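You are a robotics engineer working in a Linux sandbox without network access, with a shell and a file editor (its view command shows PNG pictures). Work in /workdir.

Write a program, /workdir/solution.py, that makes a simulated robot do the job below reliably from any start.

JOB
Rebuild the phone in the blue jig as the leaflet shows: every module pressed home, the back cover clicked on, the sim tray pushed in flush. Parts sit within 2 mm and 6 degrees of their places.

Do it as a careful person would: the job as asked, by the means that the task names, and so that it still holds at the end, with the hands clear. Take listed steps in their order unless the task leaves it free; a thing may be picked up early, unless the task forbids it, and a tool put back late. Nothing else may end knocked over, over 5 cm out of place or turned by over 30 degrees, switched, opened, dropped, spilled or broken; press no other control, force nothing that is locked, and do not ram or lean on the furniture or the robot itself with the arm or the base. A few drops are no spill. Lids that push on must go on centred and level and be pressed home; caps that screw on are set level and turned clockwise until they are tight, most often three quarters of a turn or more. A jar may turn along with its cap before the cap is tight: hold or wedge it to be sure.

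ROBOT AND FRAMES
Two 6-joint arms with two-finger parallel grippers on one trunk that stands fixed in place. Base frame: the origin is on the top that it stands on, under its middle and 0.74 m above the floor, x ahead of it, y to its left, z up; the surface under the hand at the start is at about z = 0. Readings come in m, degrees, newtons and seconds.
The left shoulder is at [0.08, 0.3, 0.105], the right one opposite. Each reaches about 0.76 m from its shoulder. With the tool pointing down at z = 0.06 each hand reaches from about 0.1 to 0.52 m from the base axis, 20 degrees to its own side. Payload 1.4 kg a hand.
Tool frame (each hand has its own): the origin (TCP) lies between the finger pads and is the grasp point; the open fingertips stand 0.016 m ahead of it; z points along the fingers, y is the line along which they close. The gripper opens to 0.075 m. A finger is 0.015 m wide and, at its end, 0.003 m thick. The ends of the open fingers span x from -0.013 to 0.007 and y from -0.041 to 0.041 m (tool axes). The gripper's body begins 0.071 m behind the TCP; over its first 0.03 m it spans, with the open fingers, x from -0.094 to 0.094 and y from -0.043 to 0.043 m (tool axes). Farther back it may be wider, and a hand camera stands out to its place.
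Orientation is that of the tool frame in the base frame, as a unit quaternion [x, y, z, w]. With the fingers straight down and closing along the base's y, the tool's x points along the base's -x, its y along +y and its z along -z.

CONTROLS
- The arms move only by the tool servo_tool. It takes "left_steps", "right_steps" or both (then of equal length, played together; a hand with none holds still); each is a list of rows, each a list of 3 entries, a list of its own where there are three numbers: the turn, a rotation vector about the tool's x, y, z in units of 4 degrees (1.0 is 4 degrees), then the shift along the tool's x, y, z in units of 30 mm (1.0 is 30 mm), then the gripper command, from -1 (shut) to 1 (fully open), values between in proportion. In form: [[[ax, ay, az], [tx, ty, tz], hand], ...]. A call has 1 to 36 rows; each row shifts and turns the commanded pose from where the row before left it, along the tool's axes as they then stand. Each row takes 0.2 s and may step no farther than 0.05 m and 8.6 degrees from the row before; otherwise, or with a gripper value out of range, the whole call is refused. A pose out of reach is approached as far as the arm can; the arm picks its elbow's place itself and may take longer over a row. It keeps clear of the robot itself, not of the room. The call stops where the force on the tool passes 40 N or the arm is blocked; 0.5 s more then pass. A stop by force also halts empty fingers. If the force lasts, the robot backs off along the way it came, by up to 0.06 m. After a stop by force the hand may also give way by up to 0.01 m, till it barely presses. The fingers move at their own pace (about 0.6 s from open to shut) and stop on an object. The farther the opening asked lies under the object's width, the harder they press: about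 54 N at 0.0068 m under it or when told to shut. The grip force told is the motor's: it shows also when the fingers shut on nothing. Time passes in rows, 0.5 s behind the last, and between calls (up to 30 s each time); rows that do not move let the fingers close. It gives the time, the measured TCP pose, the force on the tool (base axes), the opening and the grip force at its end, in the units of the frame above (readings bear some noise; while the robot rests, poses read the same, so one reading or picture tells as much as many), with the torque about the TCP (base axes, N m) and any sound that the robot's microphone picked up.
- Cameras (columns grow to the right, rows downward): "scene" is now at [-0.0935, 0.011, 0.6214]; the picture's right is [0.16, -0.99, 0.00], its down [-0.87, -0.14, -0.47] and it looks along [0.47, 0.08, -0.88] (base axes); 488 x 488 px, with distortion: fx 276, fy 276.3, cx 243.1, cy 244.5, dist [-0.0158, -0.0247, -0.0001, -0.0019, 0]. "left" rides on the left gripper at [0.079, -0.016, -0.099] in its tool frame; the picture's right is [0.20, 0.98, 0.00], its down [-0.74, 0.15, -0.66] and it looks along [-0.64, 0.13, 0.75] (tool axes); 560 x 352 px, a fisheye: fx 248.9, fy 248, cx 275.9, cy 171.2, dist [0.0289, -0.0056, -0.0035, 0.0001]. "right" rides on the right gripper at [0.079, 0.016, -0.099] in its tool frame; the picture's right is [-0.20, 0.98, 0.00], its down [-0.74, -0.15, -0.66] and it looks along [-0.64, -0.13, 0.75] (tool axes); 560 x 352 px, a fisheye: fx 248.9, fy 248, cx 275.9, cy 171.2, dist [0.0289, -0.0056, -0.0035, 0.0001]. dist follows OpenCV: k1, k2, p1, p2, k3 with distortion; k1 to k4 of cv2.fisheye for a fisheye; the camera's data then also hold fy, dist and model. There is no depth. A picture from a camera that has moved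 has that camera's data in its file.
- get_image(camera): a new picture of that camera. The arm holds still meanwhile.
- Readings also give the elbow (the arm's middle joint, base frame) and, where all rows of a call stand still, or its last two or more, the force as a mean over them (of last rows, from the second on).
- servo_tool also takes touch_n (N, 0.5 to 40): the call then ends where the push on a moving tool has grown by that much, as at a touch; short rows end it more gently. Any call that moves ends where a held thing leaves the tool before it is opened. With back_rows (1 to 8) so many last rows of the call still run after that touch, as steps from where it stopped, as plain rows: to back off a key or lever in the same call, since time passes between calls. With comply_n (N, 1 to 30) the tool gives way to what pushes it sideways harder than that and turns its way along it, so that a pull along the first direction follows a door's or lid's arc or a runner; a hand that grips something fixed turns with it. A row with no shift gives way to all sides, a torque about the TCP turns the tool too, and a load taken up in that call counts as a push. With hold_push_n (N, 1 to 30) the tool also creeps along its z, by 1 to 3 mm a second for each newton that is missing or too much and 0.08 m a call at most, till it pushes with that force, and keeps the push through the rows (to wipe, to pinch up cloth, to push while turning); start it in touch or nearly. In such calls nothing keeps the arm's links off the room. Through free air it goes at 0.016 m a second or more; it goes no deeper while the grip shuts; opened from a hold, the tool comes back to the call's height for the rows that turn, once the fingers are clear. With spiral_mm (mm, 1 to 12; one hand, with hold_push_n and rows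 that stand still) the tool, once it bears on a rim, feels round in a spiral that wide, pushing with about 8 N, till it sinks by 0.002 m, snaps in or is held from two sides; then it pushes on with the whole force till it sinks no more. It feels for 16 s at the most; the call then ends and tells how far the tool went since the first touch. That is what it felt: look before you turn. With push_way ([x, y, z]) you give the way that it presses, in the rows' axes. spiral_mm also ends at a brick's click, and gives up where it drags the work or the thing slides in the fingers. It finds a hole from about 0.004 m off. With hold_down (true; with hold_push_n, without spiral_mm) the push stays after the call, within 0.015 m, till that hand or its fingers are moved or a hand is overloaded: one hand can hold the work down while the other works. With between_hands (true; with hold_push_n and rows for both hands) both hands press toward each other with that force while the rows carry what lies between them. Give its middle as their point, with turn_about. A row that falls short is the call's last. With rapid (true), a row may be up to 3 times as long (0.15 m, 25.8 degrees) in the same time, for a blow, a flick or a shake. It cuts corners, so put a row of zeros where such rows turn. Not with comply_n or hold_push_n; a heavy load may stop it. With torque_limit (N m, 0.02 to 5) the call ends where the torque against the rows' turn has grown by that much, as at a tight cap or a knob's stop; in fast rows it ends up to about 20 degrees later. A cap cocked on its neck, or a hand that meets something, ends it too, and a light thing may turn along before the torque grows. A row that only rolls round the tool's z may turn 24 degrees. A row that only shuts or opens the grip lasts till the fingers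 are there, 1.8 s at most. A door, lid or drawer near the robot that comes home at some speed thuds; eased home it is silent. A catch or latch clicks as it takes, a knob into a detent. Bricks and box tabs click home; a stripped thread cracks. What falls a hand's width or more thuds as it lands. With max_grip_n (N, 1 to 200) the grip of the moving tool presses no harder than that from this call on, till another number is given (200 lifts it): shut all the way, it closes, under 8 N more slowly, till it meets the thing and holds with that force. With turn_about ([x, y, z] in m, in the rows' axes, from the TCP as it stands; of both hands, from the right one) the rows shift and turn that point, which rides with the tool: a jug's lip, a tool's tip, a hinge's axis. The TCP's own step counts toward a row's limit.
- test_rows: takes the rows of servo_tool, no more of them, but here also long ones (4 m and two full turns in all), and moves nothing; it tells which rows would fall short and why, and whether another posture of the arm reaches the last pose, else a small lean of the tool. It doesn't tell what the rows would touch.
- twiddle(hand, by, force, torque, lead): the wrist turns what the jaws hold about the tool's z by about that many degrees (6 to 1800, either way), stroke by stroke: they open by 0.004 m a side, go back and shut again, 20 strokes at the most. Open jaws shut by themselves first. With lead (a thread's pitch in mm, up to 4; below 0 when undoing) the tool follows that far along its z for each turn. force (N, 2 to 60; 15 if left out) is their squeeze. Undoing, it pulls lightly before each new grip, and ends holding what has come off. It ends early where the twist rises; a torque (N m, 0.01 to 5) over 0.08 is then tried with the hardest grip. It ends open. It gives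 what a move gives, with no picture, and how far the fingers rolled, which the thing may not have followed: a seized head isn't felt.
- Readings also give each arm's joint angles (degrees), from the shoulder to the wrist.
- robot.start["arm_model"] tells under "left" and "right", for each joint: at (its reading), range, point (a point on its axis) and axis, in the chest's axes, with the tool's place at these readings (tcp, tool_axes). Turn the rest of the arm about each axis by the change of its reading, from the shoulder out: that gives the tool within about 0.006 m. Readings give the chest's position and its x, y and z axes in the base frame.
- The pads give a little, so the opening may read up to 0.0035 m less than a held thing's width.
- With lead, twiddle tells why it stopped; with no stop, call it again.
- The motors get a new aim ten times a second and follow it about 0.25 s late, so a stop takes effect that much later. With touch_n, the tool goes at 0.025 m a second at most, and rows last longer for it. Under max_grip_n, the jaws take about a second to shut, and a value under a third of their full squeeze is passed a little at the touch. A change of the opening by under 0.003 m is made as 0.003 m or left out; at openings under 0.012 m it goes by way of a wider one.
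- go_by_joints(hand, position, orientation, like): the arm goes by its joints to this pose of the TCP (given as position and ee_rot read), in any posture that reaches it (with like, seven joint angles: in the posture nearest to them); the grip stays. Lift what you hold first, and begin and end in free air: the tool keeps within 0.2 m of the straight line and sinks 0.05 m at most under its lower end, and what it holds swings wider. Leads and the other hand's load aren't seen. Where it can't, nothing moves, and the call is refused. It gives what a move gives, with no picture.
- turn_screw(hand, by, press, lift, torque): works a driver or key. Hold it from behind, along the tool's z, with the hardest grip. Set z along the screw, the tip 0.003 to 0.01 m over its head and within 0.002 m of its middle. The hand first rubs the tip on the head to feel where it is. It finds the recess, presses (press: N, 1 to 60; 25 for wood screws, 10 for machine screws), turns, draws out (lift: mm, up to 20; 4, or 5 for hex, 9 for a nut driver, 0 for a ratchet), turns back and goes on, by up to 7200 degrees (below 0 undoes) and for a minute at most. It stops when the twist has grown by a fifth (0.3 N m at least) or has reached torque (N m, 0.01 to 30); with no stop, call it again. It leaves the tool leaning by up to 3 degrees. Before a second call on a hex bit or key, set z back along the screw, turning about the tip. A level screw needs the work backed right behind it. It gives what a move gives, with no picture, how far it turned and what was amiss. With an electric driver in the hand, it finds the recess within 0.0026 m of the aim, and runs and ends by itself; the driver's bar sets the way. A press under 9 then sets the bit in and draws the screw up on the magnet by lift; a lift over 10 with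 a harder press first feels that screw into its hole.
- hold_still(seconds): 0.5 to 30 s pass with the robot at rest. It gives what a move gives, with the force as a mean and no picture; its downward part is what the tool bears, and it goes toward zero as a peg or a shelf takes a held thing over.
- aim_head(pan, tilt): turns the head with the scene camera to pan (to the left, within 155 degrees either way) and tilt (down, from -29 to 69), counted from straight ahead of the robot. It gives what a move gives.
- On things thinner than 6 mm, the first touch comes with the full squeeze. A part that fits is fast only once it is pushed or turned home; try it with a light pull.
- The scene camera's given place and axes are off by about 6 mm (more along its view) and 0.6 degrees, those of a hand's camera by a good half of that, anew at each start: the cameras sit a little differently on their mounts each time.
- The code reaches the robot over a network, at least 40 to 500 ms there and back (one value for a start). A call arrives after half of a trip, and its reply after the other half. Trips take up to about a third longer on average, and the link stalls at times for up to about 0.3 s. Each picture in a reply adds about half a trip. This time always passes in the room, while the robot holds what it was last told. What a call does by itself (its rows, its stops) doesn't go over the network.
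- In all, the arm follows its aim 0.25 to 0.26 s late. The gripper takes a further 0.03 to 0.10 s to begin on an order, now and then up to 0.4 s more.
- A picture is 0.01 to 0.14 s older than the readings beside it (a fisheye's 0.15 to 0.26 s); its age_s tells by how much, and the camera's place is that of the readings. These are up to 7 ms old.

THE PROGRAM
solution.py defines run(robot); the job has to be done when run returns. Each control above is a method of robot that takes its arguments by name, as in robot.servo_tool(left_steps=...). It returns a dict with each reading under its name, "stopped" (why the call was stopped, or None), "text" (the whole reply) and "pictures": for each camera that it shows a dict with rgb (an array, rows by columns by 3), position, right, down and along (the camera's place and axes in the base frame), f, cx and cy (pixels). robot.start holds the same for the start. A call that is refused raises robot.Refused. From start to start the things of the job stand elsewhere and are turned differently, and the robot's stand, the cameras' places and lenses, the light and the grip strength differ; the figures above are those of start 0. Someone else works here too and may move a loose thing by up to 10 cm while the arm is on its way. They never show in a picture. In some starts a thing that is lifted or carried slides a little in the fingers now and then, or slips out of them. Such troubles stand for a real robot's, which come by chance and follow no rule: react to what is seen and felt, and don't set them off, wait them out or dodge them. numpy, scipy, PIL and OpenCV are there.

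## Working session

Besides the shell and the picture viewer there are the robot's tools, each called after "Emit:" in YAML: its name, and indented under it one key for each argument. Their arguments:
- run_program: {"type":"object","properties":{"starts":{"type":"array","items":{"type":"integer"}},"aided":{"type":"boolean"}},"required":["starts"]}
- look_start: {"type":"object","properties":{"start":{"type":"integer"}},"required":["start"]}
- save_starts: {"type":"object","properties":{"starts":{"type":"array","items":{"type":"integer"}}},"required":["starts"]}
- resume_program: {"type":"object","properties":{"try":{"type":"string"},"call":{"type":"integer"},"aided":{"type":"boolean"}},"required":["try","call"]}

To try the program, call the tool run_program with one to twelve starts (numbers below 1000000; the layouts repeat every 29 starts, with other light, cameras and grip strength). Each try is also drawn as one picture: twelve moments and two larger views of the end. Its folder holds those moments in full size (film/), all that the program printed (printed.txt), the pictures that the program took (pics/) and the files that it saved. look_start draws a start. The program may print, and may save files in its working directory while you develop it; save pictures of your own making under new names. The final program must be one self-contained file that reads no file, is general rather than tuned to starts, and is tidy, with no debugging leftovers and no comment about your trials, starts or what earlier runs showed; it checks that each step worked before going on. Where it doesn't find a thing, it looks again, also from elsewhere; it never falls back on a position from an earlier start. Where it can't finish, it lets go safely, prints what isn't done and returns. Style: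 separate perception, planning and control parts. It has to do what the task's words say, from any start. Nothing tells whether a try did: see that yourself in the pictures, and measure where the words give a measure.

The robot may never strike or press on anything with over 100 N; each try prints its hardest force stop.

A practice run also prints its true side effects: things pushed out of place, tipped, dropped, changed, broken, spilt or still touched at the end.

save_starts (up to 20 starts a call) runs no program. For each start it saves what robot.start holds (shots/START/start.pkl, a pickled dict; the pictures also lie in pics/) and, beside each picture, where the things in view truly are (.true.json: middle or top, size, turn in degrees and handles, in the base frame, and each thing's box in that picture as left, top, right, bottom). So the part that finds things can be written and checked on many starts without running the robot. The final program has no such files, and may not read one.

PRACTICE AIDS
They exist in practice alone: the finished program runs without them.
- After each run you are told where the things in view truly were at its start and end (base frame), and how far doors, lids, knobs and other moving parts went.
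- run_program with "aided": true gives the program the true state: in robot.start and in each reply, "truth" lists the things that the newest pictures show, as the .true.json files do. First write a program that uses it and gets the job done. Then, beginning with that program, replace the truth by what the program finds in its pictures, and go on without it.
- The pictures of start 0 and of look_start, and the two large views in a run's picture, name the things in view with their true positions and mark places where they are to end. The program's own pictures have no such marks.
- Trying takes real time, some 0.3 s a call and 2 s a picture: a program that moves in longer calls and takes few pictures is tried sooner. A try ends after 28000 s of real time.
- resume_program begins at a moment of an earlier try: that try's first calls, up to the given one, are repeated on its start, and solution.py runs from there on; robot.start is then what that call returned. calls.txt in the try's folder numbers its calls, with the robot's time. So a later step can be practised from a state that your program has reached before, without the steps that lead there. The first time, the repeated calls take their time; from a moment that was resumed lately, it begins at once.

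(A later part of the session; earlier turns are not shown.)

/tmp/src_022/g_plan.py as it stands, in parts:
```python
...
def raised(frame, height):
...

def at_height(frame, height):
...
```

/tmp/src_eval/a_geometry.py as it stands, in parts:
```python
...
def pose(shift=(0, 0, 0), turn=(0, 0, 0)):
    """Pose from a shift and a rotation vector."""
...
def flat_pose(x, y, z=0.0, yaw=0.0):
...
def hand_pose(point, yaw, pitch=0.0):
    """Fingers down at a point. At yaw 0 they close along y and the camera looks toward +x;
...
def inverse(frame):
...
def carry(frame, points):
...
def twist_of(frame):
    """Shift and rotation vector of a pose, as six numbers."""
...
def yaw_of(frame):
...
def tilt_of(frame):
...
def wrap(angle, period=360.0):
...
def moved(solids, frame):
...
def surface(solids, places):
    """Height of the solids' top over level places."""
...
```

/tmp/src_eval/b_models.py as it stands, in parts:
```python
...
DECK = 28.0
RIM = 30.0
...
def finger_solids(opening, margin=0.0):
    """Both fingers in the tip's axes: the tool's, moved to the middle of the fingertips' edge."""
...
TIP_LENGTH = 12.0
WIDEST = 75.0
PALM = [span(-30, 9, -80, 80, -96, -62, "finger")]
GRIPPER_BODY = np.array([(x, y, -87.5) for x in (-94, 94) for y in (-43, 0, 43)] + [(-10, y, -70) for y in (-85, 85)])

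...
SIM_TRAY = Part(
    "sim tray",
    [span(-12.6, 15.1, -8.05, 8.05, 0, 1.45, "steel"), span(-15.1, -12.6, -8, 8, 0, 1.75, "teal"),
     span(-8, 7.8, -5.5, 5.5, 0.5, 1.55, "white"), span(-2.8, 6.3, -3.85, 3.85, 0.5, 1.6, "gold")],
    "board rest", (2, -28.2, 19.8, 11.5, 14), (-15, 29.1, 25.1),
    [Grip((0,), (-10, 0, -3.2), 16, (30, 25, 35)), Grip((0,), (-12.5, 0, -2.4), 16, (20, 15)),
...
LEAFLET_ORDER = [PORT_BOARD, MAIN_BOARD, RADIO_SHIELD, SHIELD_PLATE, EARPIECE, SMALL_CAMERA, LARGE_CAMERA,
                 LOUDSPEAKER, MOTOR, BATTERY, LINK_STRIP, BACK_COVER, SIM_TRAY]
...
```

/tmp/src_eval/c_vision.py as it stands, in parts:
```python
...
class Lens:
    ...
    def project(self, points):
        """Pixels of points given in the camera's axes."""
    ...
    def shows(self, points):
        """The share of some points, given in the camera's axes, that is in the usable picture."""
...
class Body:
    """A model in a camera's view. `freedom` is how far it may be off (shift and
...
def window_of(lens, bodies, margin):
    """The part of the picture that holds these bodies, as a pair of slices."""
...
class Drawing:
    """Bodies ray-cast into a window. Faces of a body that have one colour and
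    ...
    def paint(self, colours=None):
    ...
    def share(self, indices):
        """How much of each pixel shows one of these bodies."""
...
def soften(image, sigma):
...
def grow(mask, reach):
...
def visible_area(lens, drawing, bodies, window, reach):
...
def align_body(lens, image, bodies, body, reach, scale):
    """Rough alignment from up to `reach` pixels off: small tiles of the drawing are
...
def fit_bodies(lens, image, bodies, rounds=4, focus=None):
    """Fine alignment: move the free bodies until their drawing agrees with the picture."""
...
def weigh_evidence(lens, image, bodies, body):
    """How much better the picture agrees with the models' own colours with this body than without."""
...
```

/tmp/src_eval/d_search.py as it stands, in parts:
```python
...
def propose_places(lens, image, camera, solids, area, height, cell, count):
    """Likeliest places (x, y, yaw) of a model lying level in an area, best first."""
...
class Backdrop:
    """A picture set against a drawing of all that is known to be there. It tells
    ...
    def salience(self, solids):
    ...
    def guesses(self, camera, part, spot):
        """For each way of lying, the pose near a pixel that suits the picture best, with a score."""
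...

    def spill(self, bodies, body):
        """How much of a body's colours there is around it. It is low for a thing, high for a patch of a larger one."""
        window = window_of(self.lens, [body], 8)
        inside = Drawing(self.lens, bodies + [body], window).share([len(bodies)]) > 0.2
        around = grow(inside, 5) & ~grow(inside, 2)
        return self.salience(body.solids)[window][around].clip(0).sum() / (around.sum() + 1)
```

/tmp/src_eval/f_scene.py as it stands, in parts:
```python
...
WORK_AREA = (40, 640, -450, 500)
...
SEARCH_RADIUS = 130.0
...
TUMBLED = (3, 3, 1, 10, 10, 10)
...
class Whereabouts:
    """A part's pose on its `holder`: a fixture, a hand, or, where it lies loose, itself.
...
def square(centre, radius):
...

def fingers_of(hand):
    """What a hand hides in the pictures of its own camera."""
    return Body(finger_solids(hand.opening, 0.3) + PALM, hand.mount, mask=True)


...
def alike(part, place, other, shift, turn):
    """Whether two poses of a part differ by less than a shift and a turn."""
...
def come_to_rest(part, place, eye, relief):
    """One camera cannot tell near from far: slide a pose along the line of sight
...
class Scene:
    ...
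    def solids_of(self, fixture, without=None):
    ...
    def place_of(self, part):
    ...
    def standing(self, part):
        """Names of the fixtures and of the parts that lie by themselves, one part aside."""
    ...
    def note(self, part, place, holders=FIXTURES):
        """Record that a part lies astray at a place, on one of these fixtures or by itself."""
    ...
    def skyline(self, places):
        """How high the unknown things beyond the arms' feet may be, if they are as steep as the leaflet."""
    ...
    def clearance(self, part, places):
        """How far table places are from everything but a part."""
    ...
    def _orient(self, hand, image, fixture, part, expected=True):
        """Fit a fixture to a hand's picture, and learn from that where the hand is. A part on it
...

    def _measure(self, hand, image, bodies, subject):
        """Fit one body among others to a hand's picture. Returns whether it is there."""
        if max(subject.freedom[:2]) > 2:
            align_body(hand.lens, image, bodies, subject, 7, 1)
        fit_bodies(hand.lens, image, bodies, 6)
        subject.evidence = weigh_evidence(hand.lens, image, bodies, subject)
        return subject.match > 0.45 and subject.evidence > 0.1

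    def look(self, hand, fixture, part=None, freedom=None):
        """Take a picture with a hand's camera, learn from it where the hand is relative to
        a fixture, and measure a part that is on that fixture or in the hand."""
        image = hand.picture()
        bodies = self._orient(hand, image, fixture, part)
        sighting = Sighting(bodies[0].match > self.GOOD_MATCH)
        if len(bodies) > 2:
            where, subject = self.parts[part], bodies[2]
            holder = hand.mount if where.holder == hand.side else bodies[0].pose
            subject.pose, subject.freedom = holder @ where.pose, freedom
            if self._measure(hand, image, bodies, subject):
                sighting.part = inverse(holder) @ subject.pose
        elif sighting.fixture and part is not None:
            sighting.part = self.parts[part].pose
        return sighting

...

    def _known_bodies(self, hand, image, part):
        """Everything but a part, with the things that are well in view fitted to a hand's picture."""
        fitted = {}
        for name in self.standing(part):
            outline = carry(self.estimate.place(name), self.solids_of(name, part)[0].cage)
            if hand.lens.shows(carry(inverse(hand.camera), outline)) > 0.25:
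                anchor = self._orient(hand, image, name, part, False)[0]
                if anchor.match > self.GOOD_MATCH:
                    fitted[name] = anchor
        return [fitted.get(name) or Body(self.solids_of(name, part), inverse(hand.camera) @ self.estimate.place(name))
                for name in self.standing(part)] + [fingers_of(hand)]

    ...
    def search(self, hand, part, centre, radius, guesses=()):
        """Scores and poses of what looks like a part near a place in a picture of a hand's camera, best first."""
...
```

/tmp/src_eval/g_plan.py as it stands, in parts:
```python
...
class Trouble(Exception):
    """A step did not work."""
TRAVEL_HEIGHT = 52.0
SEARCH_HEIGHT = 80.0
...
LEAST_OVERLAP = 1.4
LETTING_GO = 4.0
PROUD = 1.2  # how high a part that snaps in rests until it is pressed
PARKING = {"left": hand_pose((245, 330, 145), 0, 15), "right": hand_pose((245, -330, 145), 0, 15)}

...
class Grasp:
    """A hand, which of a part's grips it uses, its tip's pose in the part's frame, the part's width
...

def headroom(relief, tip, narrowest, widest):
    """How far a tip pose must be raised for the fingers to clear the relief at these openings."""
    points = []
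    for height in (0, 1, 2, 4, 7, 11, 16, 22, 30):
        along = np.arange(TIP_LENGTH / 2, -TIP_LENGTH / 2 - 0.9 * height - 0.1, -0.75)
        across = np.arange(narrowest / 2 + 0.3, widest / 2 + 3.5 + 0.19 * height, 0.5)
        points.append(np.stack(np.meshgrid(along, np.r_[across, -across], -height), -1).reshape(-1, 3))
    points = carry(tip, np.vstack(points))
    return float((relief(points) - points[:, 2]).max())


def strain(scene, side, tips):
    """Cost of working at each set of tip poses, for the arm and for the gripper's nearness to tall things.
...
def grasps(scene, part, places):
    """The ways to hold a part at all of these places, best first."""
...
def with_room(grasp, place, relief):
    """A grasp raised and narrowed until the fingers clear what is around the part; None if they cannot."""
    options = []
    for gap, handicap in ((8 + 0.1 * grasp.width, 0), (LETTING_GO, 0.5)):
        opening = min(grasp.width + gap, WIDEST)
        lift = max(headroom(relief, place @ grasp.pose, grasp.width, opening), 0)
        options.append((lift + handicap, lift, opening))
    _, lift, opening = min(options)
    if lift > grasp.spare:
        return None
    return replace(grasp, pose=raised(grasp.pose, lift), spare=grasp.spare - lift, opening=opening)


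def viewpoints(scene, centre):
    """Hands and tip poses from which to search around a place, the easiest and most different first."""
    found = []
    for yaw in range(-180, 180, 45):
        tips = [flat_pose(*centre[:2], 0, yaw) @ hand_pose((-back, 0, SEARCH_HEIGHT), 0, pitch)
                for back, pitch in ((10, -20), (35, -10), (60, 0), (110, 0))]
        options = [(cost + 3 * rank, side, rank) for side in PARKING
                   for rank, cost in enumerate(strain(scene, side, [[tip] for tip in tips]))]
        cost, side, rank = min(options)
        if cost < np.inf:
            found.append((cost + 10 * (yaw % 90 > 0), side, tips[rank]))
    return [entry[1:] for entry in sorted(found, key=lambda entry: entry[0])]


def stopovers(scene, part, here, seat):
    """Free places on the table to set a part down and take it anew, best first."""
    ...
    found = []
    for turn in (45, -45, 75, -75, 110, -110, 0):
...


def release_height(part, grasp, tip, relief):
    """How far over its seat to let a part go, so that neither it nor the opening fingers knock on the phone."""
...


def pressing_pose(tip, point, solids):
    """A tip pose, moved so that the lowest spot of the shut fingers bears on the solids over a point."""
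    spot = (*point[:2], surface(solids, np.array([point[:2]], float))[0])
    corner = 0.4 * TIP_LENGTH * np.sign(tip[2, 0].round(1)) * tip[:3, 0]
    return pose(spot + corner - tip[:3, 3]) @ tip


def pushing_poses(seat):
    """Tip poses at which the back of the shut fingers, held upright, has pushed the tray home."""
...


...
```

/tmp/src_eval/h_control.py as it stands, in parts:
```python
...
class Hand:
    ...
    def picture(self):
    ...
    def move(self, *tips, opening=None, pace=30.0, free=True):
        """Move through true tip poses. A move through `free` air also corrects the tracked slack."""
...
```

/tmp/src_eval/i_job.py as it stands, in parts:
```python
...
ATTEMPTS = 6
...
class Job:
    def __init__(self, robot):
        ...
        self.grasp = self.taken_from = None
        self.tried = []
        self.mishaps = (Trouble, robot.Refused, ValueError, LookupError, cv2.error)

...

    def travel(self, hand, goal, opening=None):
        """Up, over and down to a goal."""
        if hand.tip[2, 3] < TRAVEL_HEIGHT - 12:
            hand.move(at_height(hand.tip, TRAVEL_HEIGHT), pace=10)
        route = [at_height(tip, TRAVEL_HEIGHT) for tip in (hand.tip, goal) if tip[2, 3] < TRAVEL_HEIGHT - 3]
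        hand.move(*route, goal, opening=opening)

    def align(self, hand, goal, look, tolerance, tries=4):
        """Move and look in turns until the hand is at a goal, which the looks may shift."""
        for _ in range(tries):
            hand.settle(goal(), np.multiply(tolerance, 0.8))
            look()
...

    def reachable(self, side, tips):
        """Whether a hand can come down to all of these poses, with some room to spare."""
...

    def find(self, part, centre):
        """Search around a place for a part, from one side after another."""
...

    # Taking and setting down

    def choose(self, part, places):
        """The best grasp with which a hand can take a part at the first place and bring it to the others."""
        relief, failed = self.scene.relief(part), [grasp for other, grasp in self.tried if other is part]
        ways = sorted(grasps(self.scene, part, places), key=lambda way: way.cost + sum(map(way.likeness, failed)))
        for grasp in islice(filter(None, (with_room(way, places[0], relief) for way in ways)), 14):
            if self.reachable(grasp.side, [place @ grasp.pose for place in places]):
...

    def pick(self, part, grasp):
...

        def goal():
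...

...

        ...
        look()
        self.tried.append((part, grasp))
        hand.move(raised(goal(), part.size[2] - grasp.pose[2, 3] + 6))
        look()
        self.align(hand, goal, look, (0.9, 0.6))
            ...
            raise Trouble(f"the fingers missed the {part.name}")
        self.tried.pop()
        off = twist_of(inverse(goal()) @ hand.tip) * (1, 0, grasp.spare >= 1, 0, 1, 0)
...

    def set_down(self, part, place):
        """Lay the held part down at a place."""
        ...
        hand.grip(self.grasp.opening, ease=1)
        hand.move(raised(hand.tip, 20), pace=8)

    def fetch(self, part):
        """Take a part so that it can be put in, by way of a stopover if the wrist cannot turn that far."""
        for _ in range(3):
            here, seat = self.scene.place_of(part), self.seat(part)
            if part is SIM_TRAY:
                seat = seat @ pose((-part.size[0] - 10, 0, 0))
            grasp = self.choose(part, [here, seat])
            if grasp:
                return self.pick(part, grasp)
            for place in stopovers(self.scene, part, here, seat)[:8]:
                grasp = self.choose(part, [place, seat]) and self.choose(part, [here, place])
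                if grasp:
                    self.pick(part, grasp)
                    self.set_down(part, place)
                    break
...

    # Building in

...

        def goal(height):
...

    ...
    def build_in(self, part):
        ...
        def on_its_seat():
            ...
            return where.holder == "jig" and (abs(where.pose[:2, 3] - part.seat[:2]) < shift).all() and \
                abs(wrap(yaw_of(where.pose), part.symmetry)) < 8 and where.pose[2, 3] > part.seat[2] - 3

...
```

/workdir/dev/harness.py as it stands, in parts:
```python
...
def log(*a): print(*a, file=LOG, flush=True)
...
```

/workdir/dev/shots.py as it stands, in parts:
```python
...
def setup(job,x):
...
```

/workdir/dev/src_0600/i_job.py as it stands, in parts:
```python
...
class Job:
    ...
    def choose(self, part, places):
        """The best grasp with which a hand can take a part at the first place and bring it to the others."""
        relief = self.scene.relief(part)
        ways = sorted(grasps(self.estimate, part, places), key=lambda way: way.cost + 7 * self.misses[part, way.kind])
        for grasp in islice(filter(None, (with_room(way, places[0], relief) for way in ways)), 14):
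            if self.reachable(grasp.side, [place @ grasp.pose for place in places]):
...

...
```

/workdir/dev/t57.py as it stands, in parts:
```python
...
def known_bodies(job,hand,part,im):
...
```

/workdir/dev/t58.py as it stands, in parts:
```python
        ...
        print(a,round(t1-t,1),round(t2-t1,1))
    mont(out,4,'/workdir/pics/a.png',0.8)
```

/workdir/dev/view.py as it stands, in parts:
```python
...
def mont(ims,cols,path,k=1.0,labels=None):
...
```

```bash
cd /workdir && python - <<'E'
p='src/g_plan.py'; s=open(p).read()
s=s.replace('''def headroom(relief, tip, narrowest, widest):''','''def on_its_corner(tip, point):
    """A tip pose, moved so that the fingertips' lowest spot is at a point."""
    corner = 0.4 * TIP_LENGTH * np.sign(tip[2, 0].round(1)) * tip[:3, 0]
    return pose(point + corner - tip[:3, 3]) @ tip


def overhang(tip, points):
    """How far below the fingertips the lowest of some points hangs, which are given in the tip's axes."""
    return -(points @ tip[2, :3]).min()


def headroom(relief, tip, narrowest, widest):''')
s=s.replace('''    options = []
    for gap, handicap in ((8 + 0.1 * grasp.width, 0), (LETTING_GO, 0.5)):
        opening = min(grasp.width + gap, WIDEST)
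        lift = max(headroom(relief, place @ grasp.pose, grasp.width, opening), 0)
        options.append((lift + handicap, lift, opening))
    _, lift, opening = min(options)
    if lift > grasp.spare:
        return None
    return replace(grasp, pose=raised(grasp.pose, lift), spare=grasp.spare - lift, opening=opening)
''','''    tip, options = place @ grasp.pose, []
    for gap, handicap in ((8 + 0.1 * grasp.width, 0), (LETTING_GO, 0.5)):
        opening = min(grasp.width + gap, WIDEST)
        lift = max(headroom(relief, tip, grasp.width, opening), 0)
        options.append((lift + handicap, lift, opening))
    _, lift, opening = min(options)
    if lift > grasp.spare:
        return None
    upward = tip[2, :3] * (1, 0, 1)
    return replace(grasp, pose=grasp.pose @ pose(lift * upward / (upward @ upward)), spare=grasp.spare - lift, opening=opening)
''')
a=s.index('def viewpoints('); b=s.index('def stopovers(')
s=s[:a]+'''def viewpoints(scene, centre, height):
    """Hands and tip poses from which to search around a place, the easiest and most different first."""
    found = []
    for yaw in range(-180, 180, 45):
        tips = [flat_pose(*centre[:2], 0, yaw) @ hand_pose((ahead, 0, height), 0, pitch)
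                for ahead, pitch in ((20, -10), (20, 0), (-10, 0), (-50, 0), (-110, 0))]
        options = [(cost + 4 * rank, side, rank) for side in PARKING
                   for rank, cost in enumerate(strain(scene, side, [[tip] for tip in tips]))]
        cost, side, rank = min(options)
        if cost < np.inf:
            found.append((cost + 10 * (yaw % 90 > 0), side, tips[rank]))
    return [entry[1:] for entry in sorted(found, key=lambda entry: entry[0])]


'''+s[b:]
s=s.replace('''def release_height(''','''def body_clears(scene, part, tips):
    """For each tip pose, whether the gripper's body stays over the table and over all that stands on it."""
    points = np.array([carry(tip, GRIPPER_BODY) for tip in tips])
    floor = np.where(scene.clearance(part, points) > 8, 0, np.maximum(RIM + 8, scene.skyline(points)))
    return (points[..., 2] > floor + 3).all(-1)


def rough_grasps(scene, part, place):
    """The ways to hold a part however it lies: by two sides of its main block, in the middle or near an end."""
    low, high = part.solids[0].cage[[0, -1]]
    size, slopes, ways = high - low, abs(place[2, :3]), []
    for axis in [axis for axis in (0, 1) if slopes[axis] < 0.72 and size[axis] < WIDEST - 8] or [2]:
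        along, upright = sorted({0, 1, 2} - {axis}, key=lambda other: slopes[other])
        end = max(size[along] / 2 - 6, 0) * (axis < 2)
        for shift, across, pitch in product({-end, 0, end}, (place[:3, axis], -place[:3, axis]), range(-40, 41, 10)):
            yaw, roll = np.degrees([np.arctan2(-across[0], across[1]), np.arcsin(across[2])])
            middle = flat_pose(*carry(place, (low + high) / 2 + shift * np.eye(3)[along]), yaw) @ pose(turn=(roll, 0, 0))
            ways.append((len(part.grips) + axis, middle @ on_its_corner(hand_pose((0, 0, 0), 0, pitch), np.array([0, 0, -5])),
                         size[axis], 5 + size[upright] / 2 - LEAST_OVERLAP,
                         0.1 * abs(pitch) + 0.15 * max(pitch, 0) + 0.3 * abs(roll) + 2 * (shift != 0)))
    tips = [way[1] for way in ways]
    clear, relief, found = body_clears(scene, part, tips), scene.relief(part), []
    for side in PARKING:
        for (kind, tip, width, spare, cost), extra, free in zip(ways, strain(scene, side, [[tip] for tip in tips]), clear):
            if free and extra < np.inf:
                found.append(with_room(Grasp(side, kind, inverse(place) @ tip, width, spare, cost + extra), place, relief))
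    return list(filter(None, found))


def leanings(part, grasp):
    """Costs and tip poses over the origin that turn a held part toward face up, as low as the table allows; best first."""
    load, found = carry(inverse(grasp.pose), part.skin), []
    hand = np.vstack([GRIPPER_BODY, *(solid.points for solid in finger_solids(grasp.opening))])
    for pitch, roll in product(range(-80, 81, 5), (0, 35, -35)):
        tip = pose(turn=(roll, 0, 0)) @ hand_pose((0, 0, 0), 0, pitch)
        height = max(overhang(tip, load), overhang(tip, GRIPPER_BODY) + 6, overhang(tip, hand) + 2)
        fall = height - overhang(tip, load)
        if fall < GREATEST_FALL:
            found.append((np.hypot(tilt_of(tip @ inverse(grasp.pose)), 15) + 0.3 * fall, raised(tip, height)))
    return sorted(found, key=lambda entry: entry[0])


def turnovers(scene, part, failed, near):
    """Grasps of a part that lies awkwardly, each with a tip pose to let it go at a free place; best first."""
    spots = np.mgrid[180:WORK_AREA[1]:20, WORK_AREA[2]:WORK_AREA[3]:20].reshape(2, -1).T
    room = scene.clearance(part, spots) - part.size.max() / 2
    penalties = 0.03 * np.linalg.norm(spots - near[:2], axis=1) + 0.4 * (45 - room).clip(0)
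    stands = [(penalties[index], flat_pose(*spots[index], 0, yaw))
              for index in penalties.argsort()[:60:3] if room[index] > 10 for yaw in range(-180, 180, 30)]
    plans = [(cost + grasp.cost + sum(map(grasp.likeness, failed)), grasp, tip)
             for grasp in rough_grasps(scene, part, scene.place_of(part)) for cost, tip in leanings(part, grasp)[:5:2]]
    for _, grasp, tip in sorted(plans, key=lambda plan: plan[0]) if stands else ():
        tips = [stand @ tip for _, stand in stands]
        costs = strain(scene, grasp.side, [[tip] for tip in tips]) + [penalty for penalty, _ in stands]
        costs[~body_clears(scene, part, tips)] = np.inf
        yield from ((grasp, tips[index]) for index in costs.argsort()[:6:5] if costs[index] < np.inf)


def release_height(''')
a=s.index('def pressing_pose('); b=s.index('def pushing_poses(')
s=s[:a]+'''def pressing_pose(tip, point, solids):
    """A tip pose, moved so that the shut fingers bear on the solids over a point."""
    return on_its_corner(tip, np.r_[point[:2], surface(solids, np.array([point[:2]], float))])


'''+s[b:]
s=s.replace("LETTING_GO = 4.0\n","LETTING_GO = 4.0\nGREATEST_FALL = 22.0\n")
open(p,'w').write(s)

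p='src/b_models.py'; s=open(p).read()
s=s.replace('''GRIPPER_BODY = np.array([(x, y, -87.5) for x in (-94, 94) for y in (-43, 0, 43)] + [(-10, y, -70) for y in (-85, 85)])''',
'''GRIPPER_BODY = np.array([*product((-94, -47, 47, 94), (-43, 0, 43), (-87.5, -117.5)), *product((-10,), (-85, 85), (-70,)),
                         *product((-50, 50), (-45, 45), (-160, -210))])''')
open(p,'w').write(s)

p='src/i_job.py'; s=open(p).read()
a=s.index('    def travel('); b=s.index('    def align(')
s=s[:a]+'''    def travel(self, hand, goal, opening=None):
        """Up, over and down to a goal, the higher the more of the hand or of its load hangs below the tips."""
        loads = [carry(where.pose, part.skin) for part, where in self.scene.parts.items() if where.holder == hand.side]
        lowest = max(overhang(tip, points) for tip in (hand.tip, goal) for points in (GRIPPER_BODY, *loads))
        height = TRAVEL_HEIGHT + max(lowest - 7, 0)
        if hand.tip[2, 3] < height - 12:
            hand.move(at_height(hand.tip, height), pace=10)
        route = [at_height(tip, height) for tip in (hand.tip, goal) if tip[2, 3] < height - 3]
        hand.move(*route, goal, opening=opening)

'''+s[b:]
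a=s.index('    def find('); b=s.index('    # Taking and setting down')
s=s[:a]+'''    def visits(self, centre, height):
        """Bring a camera to one view of a place after another."""
        for side, tip in viewpoints(self.scene, centre, height):
            if self.reachable(side, [tip]):
                self.travel(self.hands[side], tip, WIDEST)
                yield self.hands[side]

    def confirm(self, part, guess):
        """Look closely at what may be a part. Returns its pose if it is."""
        centre = (guess @ part.centre)[:3, 3]
        for hand in islice(self.visits(centre, TRAVEL_HEIGHT), 2):
            for score, place in self.scene.search(hand, part, centre, 10 + part.size.max() / 2, [guess])[:1]:
                if score > 1.0:
                    return place
        return None

    def find(self, part, centre):
        """Search around a place for a part, from one side after another."""
        refuted = []
        for hand in self.visits(centre, SEARCH_HEIGHT):
            for score, guess in self.scene.search(hand, part, centre, SEARCH_RADIUS)[:3]:
                if score > 0.6 and not any(alike(part, guess, other, 8, 360) for other in refuted):
                    place = self.confirm(part, guess)
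                    if place is not None:
                        return self.scene.note(part, place)
                    refuted.append(guess)
        raise Trouble(f"the {part.name} is nowhere to be seen")

'''+s[b:]
s=s.replace('''        relief, failed = self.scene.relief(part), [grasp for other, grasp in self.tried if other is part]
        ways = sorted(grasps(self.scene, part, places), key=lambda way: way.cost + sum(map(way.likeness, failed)))
''','''        relief = self.scene.relief(part)
        ways = sorted(grasps(self.scene, part, places), key=lambda way: way.cost + sum(map(way.likeness, self.failed[part])))
''').replace("        self.tried = []\n","        self.failed = {part: [] for part in LEAFLET_ORDER}\n").replace("self.tried.append((part, grasp))","self.failed[part].append(grasp)").replace("self.tried.pop()","self.failed[part].pop()")
s=s.replace("        hand.move(raised(goal(), part.size[2] - grasp.pose[2, 3] + 6))\n","        hand.move(at_height(goal(), carry(self.scene.place_of(part), part.skin)[:, 2].max() + 6))\n")
s=s.replace('''        hand.move(raised(hand.tip, 20), pace=8)

    def fetch(self, part):''','''        hand.move(hand.tip @ pose((0, 0, -20)), pace=8)

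    def stop_over(self, part, seat):
        """Move a part to a place from which a hand can bring it to its seat. Returns whether there is one."""
        here = self.scene.place_of(part)
        for place in stopovers(self.scene, part, here, seat)[:8]:
            grasp = self.choose(part, [place, seat]) and self.choose(part, [here, place])
            if grasp:
                self.pick(part, grasp)
                self.set_down(part, place)
                return True
        return False

    def turn_over(self, part, seat):
        """Take a part however it lies, turn it toward face up, let it go at a free place and see how it has landed."""
        for grasp, tip in islice(turnovers(self.scene, part, self.failed[part], seat[:3, 3]), 24):
            if self.reachable(grasp.side, [self.scene.place_of(part) @ grasp.pose, raised(tip, TRAVEL_HEIGHT), tip]):
                log("TURN", grasp.side, grasp.kind, twist_of(grasp.pose), grasp.spare, "tip", tip[:3, 3], tip[:3, 2], "tilt", tilt_of(tip @ inverse(grasp.pose)))
                self.pick(part, grasp)
                self.set_down(part, tip @ inverse(grasp.pose))
                return self.find(part, tip[:3, 3])
        raise Trouble(f"no hand can take the {part.name} where it lies")

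    def fetch(self, part):''')
a=s.index('    def fetch('); b=s.index('    # Building in')
s=s[:a]+'''    def fetch(self, part):
        """Take a part so that it can be put in. If it does not lie well for that, lay it anew first."""
        for _ in range(ATTEMPTS):
            here, seat = self.scene.place_of(part), self.seat(part)
            if part is SIM_TRAY:
                seat = seat @ pose((-part.size[0] - 10, 0, 0))
            grasp = tilt_of(here) < 25 and self.choose(part, [here, seat])
            if grasp:
                return self.pick(part, grasp)
            if not (tilt_of(here) < 25 and self.stop_over(part, seat)):
                self.turn_over(part, seat)
        raise Trouble(f"the {part.name} does not come to lie face up")

'''+s[b:]
s=s.replace('''                abs(wrap(yaw_of(where.pose), part.symmetry)) < 8 and where.pose[2, 3] > part.seat[2] - 3''','''                abs(wrap(yaw_of(where.pose), part.symmetry)) < 8 and tilt_of(where.pose) < 20 and where.pose[2, 3] > part.seat[2] - 3''')
open(p,'w').write(s)
E
ls dev/resb*
```

```text
ls: cannot access 'dev/resb*': No such file or directory
```

```bash
cd /workdir/dev; sleep 420; cat o1.txt o2.txt | tail -n 5; cat > t63.py <<'E'
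from core import *
import pickle,glob
R={}
for f in sorted(glob.glob('resb*.pkl')): R.update(pickle.load(open(f,'rb')))
f=lambda o:'%.2f m%.2f e%.2f s%.2f px%4d #%2d t%3.0f'%(o[0],o[2],o[3],o[4],o[5],o[6],tilt_of(o[1]))
last=None
for k,r in R.items():
    tr=r['truth']; d=lambda o:np.linalg.norm(((o[1]@r['centre'])[:3,3]-tr[0])[:2])
    good=[o for o in r['out'] if d(o)<26 and abs(tilt_of(o[1])-tr[2])<40]; bad=[o for o in r['out'] if not(d(o)<26 and abs(tilt_of(o[1])-tr[2])<40)]
    if not good or good[0][0]<1.15 or bad and bad[0][0]>good[0][0]-0.15:
        print('%d:%d'%k,r['part'][:8].ljust(8),r['kind'][0],'%3d'%tr[2],'|',f(good[0]) if good else ' '*38,'|',f(bad[0])+' d%.0f'%d(bad[0]) if bad and bad[0][0]>0.5 else '')
print(len(R),np.mean([r['t'] for r in R.values()]))
E
python t63.py
```

```text
44:8 radio sh f   0 |                                        | 
44:9 radio sh f   0 | 1.29 m0.85 e0.44 s0.00 px 430 # 4 t  0 | 1.16 m0.76 e0.40 s0.00 px 465 # 9 t172 d22
44:10 radio sh n   0 | 1.43 m0.81 e0.63 s0.02 px 713 # 2 t  0 | 1.35 m0.73 e0.63 s0.02 px 673 # 9 t180 d7
44:11 radio sh n   0 | 1.37 m0.89 e0.49 s0.01 px 672 # 2 t  0 | 1.24 m0.76 e0.49 s0.01 px 812 #10 t170 d13
44:12 shield p f 180 | 1.70 m0.94 e0.76 s0.00 px 780 # 1 t180 | 1.63 m0.88 e0.75 s0.00 px 885 # 4 t  0 d10
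44:13 shield p f 180 | 1.26 m0.98 e0.29 s0.00 px 232 # 3 t180 | 1.24 m0.96 e0.28 s0.00 px 246 # 2 t  0 d9
44:14 shield p n 180 | 1.63 m0.85 e0.78 s0.00 px 950 # 1 t180 | 1.58 m0.83 e0.75 s0.00 px1138 # 2 t  0 d8
44:15 shield p n 180 | 1.42 m0.84 e0.57 s0.00 px 978 # 7 t180 | 1.63 m0.85 e0.78 s0.00 px1141 # 2 t  0 d10
44:24 large ca f 147 | 1.15 m0.76 e0.41 s0.02 px 380 # 1 t180 | 1.27 m0.76 e0.52 s0.00 px 402 # 5 t180 d152
44:25 large ca f 147 |                                        | 0.62 m0.54 e0.46 s0.38 px 455 # 6 t153 d99
44:26 large ca n 147 |                                        | 1.10 m0.75 e0.35 s0.01 px 644 # 2 t  0 d38
44:27 large ca n 147 |                                        | 0.97 m0.69 e0.28 s0.00 px 551 # 3 t 24 d45
44:36 battery  f   3 |                                        | 0.51 m0.56 e0.14 s0.19 px 230 # 1 t165 d153
44:37 battery  f   3 | 0.76 m0.81 e0.16 s0.22 px 289 # 1 t 21 | 0.86 m0.84 e0.20 s0.18 px 323 # 0 t161 d12
44:38 battery  n   3 |                                        | 0.68 m0.61 e0.13 s0.06 px2463 # 0 t177 d3
44:39 battery  n   3 |                                        | 0.58 m0.52 e0.11 s0.05 px2252 # 0 t174 d6
44:44 back cov f  11 | 0.65 m0.61 e0.34 s0.29 px1695 # 2 t  0 | 0.94 m0.64 e0.42 s0.12 px 721 # 0 t 10 d33
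44:45 back cov f  11 | 1.14 m0.76 e0.71 s0.34 px2683 # 3 t  0 | 1.18 m0.79 e0.73 s0.34 px2555 # 7 t180 d6
44:46 back cov n  11 | 0.42 m0.56 e0.33 s0.47 px2481 # 0 t  2 | 0.82 m0.63 e0.35 s0.16 px1253 # 1 t169 d34
44:47 back cov n  11 | 0.29 m0.46 e0.34 s0.51 px2249 # 0 t 10 | 0.88 m0.71 e0.47 s0.30 px1609 # 1 t 13 d29
44:49 sim tray f  19 | 0.57 m0.88 e0.77 s1.08 px 868 # 1 t 18 | 0.88 m0.72 e0.37 s0.21 px  35 #10 t176 d47
44:50 sim tray n  19 | 0.37 m0.86 e0.59 s1.08 px1312 # 0 t  0 | 0.81 m0.61 e0.38 s0.18 px 769 # 3 t163 d40
46:3 main boa f  10 | 0.99 m0.75 e0.25 s0.01 px2233 # 0 t  7 | 0.66 m0.55 e0.12 s0.01 px1237 # 1 t176 d8
46:7 radio sh f  15 | 1.28 m0.90 e0.38 s0.00 px 509 # 3 t 12 | 1.15 m0.82 e0.33 s0.00 px 380 # 1 t169 d9
46:8 radio sh f  15 | 1.23 m0.88 e0.42 s0.07 px 499 # 0 t  8 | 1.21 m0.87 e0.40 s0.06 px 418 # 1 t173 d8
46:9 radio sh n  15 | 1.32 m0.87 e0.53 s0.08 px 607 # 0 t 15 | 1.20 m0.78 e0.50 s0.07 px 543 # 1 t164 d15
46:11 shield p f 180 | 1.59 m0.91 e0.68 s0.00 px 831 # 0 t180 | 1.51 m0.84 e0.67 s0.00 px 984 # 1 t  5 d8
46:12 shield p f 180 | 1.31 m0.91 e0.39 s0.00 px 363 # 0 t180 | 1.27 m0.89 e0.38 s0.00 px 410 # 1 t  2 d8
46:15 earpiece f  90 |                                        | 0.62 m0.62 e0.43 s0.43 px 554 # 5 t  3 d119
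46:16 earpiece n  90 |                                        | 1.26 m0.55 e0.71 s0.00 px 333 # 2 t  0 d9
46:17 earpiece n  90 | 1.47 m0.85 e0.61 s0.00 px 504 # 0 t 90 | 1.51 m0.80 e0.80 s0.09 px 473 # 6 t  0 d5
46:19 small ca f 163 |                                        | 0.91 m0.62 e0.29 s0.00 px 346 # 5 t  0 d57
46:21 small ca n 163 |                                        | 
46:23 large ca f  90 |                                        | 1.14 m0.80 e0.33 s0.00 px 228 # 4 t 16 d55
46:25 large ca n  90 | 0.96 m0.60 e0.37 s0.00 px 520 # 0 t 90 | 
46:26 vibratio f  90 | 0.99 m0.82 e0.27 s0.10 px 224 # 0 t 90 | 0.92 m0.79 e0.29 s0.15 px 243 # 2 t 92 d66
46:27 vibratio f  90 | 0.82 m0.73 e0.16 s0.07 px 215 # 0 t 90 | 1.01 m0.69 e0.37 s0.06 px 231 # 1 t180 d12
46:29 vibratio n  90 | 0.99 m0.80 e0.21 s0.01 px 363 # 0 t 90 | 
46:34 battery  f   3 | 1.15 m0.89 e0.43 s0.17 px1763 # 0 t  2 | 
46:36 battery  n   3 | 0.66 m0.87 e0.38 s0.58 px2666 # 0 t  6 | 
46:37 battery  n   3 | 0.94 m0.90 e0.37 s0.33 px2298 # 0 t  2 | 
46:38 back cov f   5 | 0.69 m0.74 e0.49 s0.54 px4310 # 1 t  0 | 
46:39 back cov f   5 | 1.02 m0.75 e0.66 s0.39 px2678 # 7 t  0 | 0.94 m0.82 e0.30 s0.19 px 595 #11 t173 d58
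46:40 back cov n   5 |                                        | 
46:41 back cov n   5 | 1.02 m0.84 e0.61 s0.43 px4764 # 5 t  0 | 1.03 m0.79 e0.51 s0.26 px1371 # 1 t172 d13
46:42 sim tray f   7 | 1.54 m0.91 e0.69 s0.07 px 860 # 0 t  0 | 1.54 m0.93 e0.69 s0.08 px 666 # 2 t180 d9
46:44 sim tray n   7 | 0.81 m0.79 e0.41 s0.39 px 943 # 0 t 13 | 
46:45 sim tray n   7 | 1.24 m0.63 e0.71 s0.09 px1260 # 0 t  0 | 1.10 m0.64 e0.55 s0.09 px 891 # 1 t180 d8
98 7.748539192335946
```

```bash
cd /workdir/dev; cat > t64.py <<'E'
from shots import *
import glob
R={}
for f in sorted(glob.glob('resb*.pkl')): R.update(pickle.load(open(f,'rb')))
J={}; out=[]
for a in sys.argv[1:]:
    s,i=map(int,a.split(':'))
    if s not in J: J[s]=load(s)
    job,shots=J[s]; x=shots[i]; hand,part,im=setup(job,x); r=R[s,i]
    c=(r['out'][0][1]@part.centre)[:3,3] if r['out'] and np.linalg.norm((r['out'][0][1][:3,3]-x['truth'][0])[:2])<30 else x['truth'][0]
    p=hand.lens.project(carry(inverse(r['cam']),c)); h=int(max(28,part.size.max()*1.1))
    u=cv2.getRectSubPix(x['image'],(2*h,2*h),tuple(map(float,p)))[::-1,::-1]
    out.append(cv2.putText(cv2.resize(u,(300,300),interpolation=cv2.INTER_CUBIC),'%s %d'%(a,x['truth'][2]),(3,14),0,0.5,(255,255,0)))
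mont(out,5,'/workdir/pics/a.png',1)
E
python t64.py 44:12 44:13 44:14 44:15 46:13 44:9 44:10 44:11 46:8 46:9 46:42 46:44 46:45 44:49 44:50 46:16 46:17 46:25 46:29 46:21
```

```text
(no output)
```

View /workdir/pics/a.png

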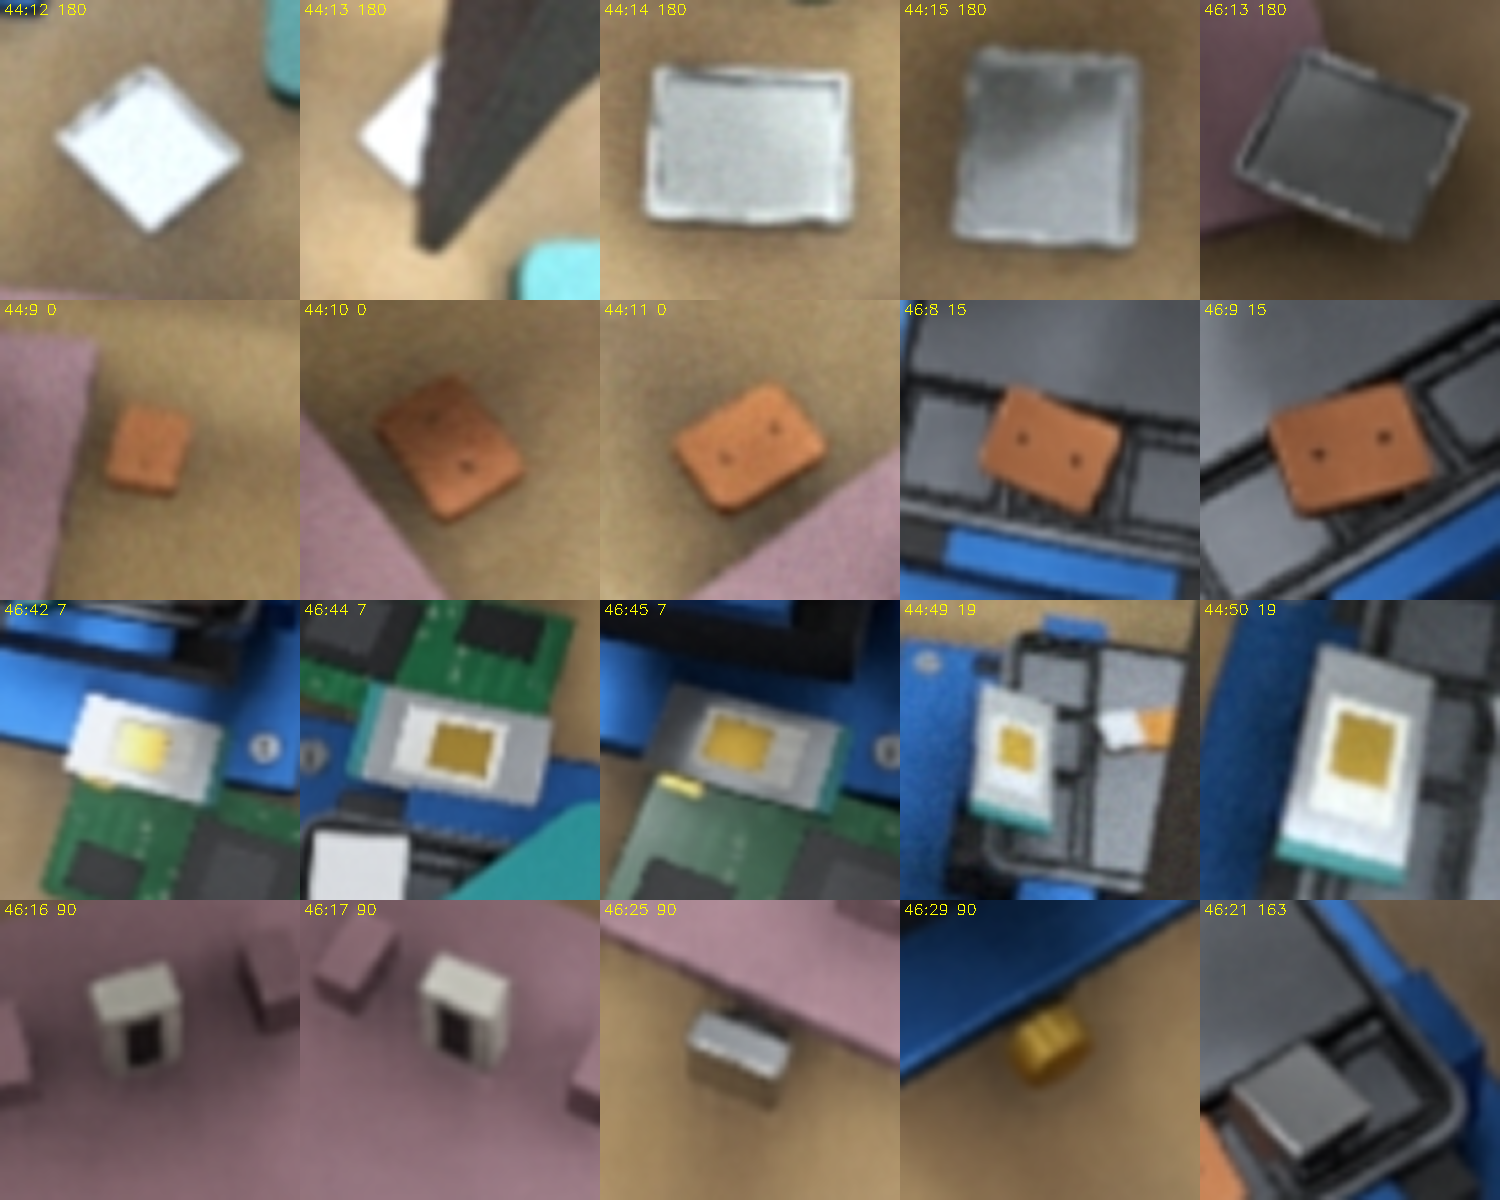

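```bash
cd /workdir && pkill -f t61.py; python - <<'E'
p='src/f_scene.py'; s=open(p).read()
a=s.index('    def _known_bodies(')
s=s[:a]+'''    def known_bodies(self, hand, image, part):
        """Everything but a part, with the things that are well in view fitted to a hand's picture."""
        fitted = {}
        for name in self.standing(part):
            outline = carry(self.estimate.place(name), self.solids_of(name, part)[0].cage)
            if hand.lens.shows(carry(inverse(hand.camera), outline)) > 0.25:
                anchor = self._orient(hand, image, name, part, False)[0]
                if anchor.match > self.GOOD_MATCH:
                    fitted[name] = anchor
        return [fitted.get(name) or Body(self.solids_of(name, part), inverse(hand.camera) @ self.estimate.place(name))
                for name in self.standing(part)] + [fingers_of(hand)]


class View:
    """A picture of a hand's camera in which a lost part is looked for."""

    def __init__(self, scene, hand, part):
        self.part, self.lens, self.image = part, hand.lens, hand.picture()
        self.known = scene.known_bodies(hand, self.image, part)
        self.camera, self.relief = hand.camera, scene.relief(part)
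        self.backdrop = Backdrop(self.lens, self.image, self.known)

    def _guesses(self, area):
        """Poses that the part may have in an area, by its colours and by its outline."""
        part, camera, backdrop = self.part, self.camera, self.backdrop
        by_colour = [guess for spot in backdrop.spots(camera, part, area, 4) for guess in backdrop.guesses(camera, part, spot)]
        yield from (place for _, place in best_first(by_colour)[:8])
        cell = np.clip(part.size.max() / 30, 0.8, 2.5)
        for lie, ground in product(part.lies[:2], (3, DECK)):
            solids = moved(part.solids, lie)
            for x, y, yaw, _ in propose_places(self.lens, backdrop.strange, camera, solids, area, ground + part.size[2], cell, 3):
                place = come_to_rest(part, flat_pose(x, y, ground, yaw) @ lie, camera[:3, 3], self.relief)
                if abs((place @ inverse(lie))[2, 3] - ground) < 16:
                    yield place

    def rate(self, guess):
        """A score for the part's being near a pose, and the pose that fits best."""
        subject = Body(self.part.solids, inverse(self.camera) @ guess, TUMBLED)
        bodies = self.known + [subject]
        if measure(self.lens, self.image, bodies, subject):
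            place = come_to_rest(self.part, self.camera @ subject.pose, self.camera[:3, 3], self.relief)
            if 0 < (place @ self.part.centre)[2, 3] < TRAVEL_HEIGHT:
                marks, spill = weigh_markings(self.lens, self.image, bodies), min(self.backdrop.spill(bodies), 1)
                self.notes = subject.match, subject.evidence, marks, spill, subject.pixels  # dev
                return subject.match + subject.evidence + 0.6 * marks - 0.5 * spill, place
        self.notes = None  # dev
        return 0.0, guess

    def candidates(self, centre, radius):
        """Scores and poses of the different things that look like the part around a place, best first."""
        found = []
        for score, place in best_first(map(self.rate, self._guesses(square(centre, radius)))):
            if score > 0.55 and not any(alike(self.part, place, other, 3, 20) for _, other in found):
                found.append((score, place))
        return found


def verdicts(views, guesses):
    """Mean scores of some poses of a part over several views, each with the best view's own fit, best first."""
    ratings = [[view.rate(guess) for view in views] for guess in guesses]
    return best_first((np.mean([score for score, _ in row]), best_first(row)[0][1]) for row in ratings)
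'''
a=s.index('    def _measure('); b=s.index('    def look(')
s=s[:a]+s[b:]
s=s.replace("if self._measure(hand, image, bodies, subject):","if measure(hand.lens, image, bodies, subject):")
s=s.replace('''def fingers_of(hand):''','''def best_first(entries):
    return sorted(entries, key=lambda entry: -entry[0])


def fingers_of(hand):''')
open(p,'w').write(s)

p='src/c_vision.py'; s=open(p).read()
s+='''

def weigh_markings(lens, image, bodies):
    """Whether the markings inside the last body's outline show in the picture: above zero
    if they do, below if they do not, and zero if the model has none on this side."""
    window = window_of(lens, bodies[-1:], 3)
    drawing = Drawing(lens, bodies, window)
    inside = np.float32(~grow(drawing.share([len(bodies) - 1]) < 0.9, 2) & visible_area(lens, drawing, bodies, window, 2))[..., None]
    seen, drawn = ((layer - soften(layer * inside, 2.5) / (soften(inside, 2.5)[..., None] + 1e-6)) * inside
                   for layer in (np.log(soften(picture, 0.6) + 20) for picture in (image[window], drawing.paint())))
    strength = (drawn ** 2).sum()
    agreement = (seen * drawn).sum() / (np.sqrt((seen ** 2).sum() * strength) + 1e-9)
    return (agreement - 0.3) * strength / (strength + 0.1)


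def measure(lens, image, bodies, subject):
    """Fit one body among others to a picture. Returns whether it is there."""
    if max(subject.freedom[:2]) > 2:
        align_body(lens, image, bodies, subject, 7, 1)
    fit_bodies(lens, image, bodies, 6)
    subject.evidence = weigh_evidence(lens, image, bodies, subject)
    return subject.match > 0.45 and subject.evidence > 0.1
'''
open(p,'w').write(s)

p='src/d_search.py'; s=open(p).read()
s=s[:s.index('    def spill(')]+'''    def spill(self, bodies):
        """How much of the last body's main colour there is around it: little for a thing, much for a patch of a larger one."""
        window = window_of(self.lens, bodies[-1:], 8)
        inside = Drawing(self.lens, bodies, window).share([len(bodies) - 1]) > 0.2
        around = grow(inside, 5) & ~grow(inside, 2)
        return self.salience(bodies[-1].solids[:1])[window][around].clip(0).sum() / (around.sum() + 1)
'''
open(p,'w').write(s)
E
cat > dev/t61.py <<'E'
from shots import *
res={}
for s in map(int,sys.argv[1:]):
    job,shots=load(s); groups={}
    for x in shots:
        if x['truth'] is not None: groups.setdefault(x['part'],[]).append(x)
    for name,xs in groups.items():
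        views=[]; cands=[]; t=time.time()
        for x in xs:
            hand,part,im=setup(job,x); S=job.scene; S.parts[part]=Whereabouts(part.name,np.eye(4))
            v=View(S,hand,part); views.append(v)
            c=v.candidates(x['centre'],30+part.size.max()/2 if x['kind']=='near' else 130)
            cands.append([(sc,pl,(v.rate(pl),v.notes)[1]) for sc,pl in c[:4]])
        G=[pl for c in cands for sc,pl,n in c if np.linalg.norm((pl[:3,3]-xs[-1]['truth'][0])[:2])<45]
        rows=[(g,[(v.rate(g)[0],v.notes) for v in views]) for g in G]
        res[s,name]=dict(kinds=[x['kind'] for x in xs],truth=xs[-1]['truth'],cands=cands,rows=rows,t=time.time()-t,centre=part.centre)
        pickle.dump(res,open('resc%s.pkl'%sys.argv[1],'wb'))
E
cd dev; (OMP_NUM_THREADS=1 nohup python t61.py 44 45 > o1.txt 2>&1 &) ; (OMP_NUM_THREADS=1 nohup python t61.py 46 47 > o2.txt 2>&1 &); sleep 100; cat o1.txt o2.txt
```

```text
(no output)
```

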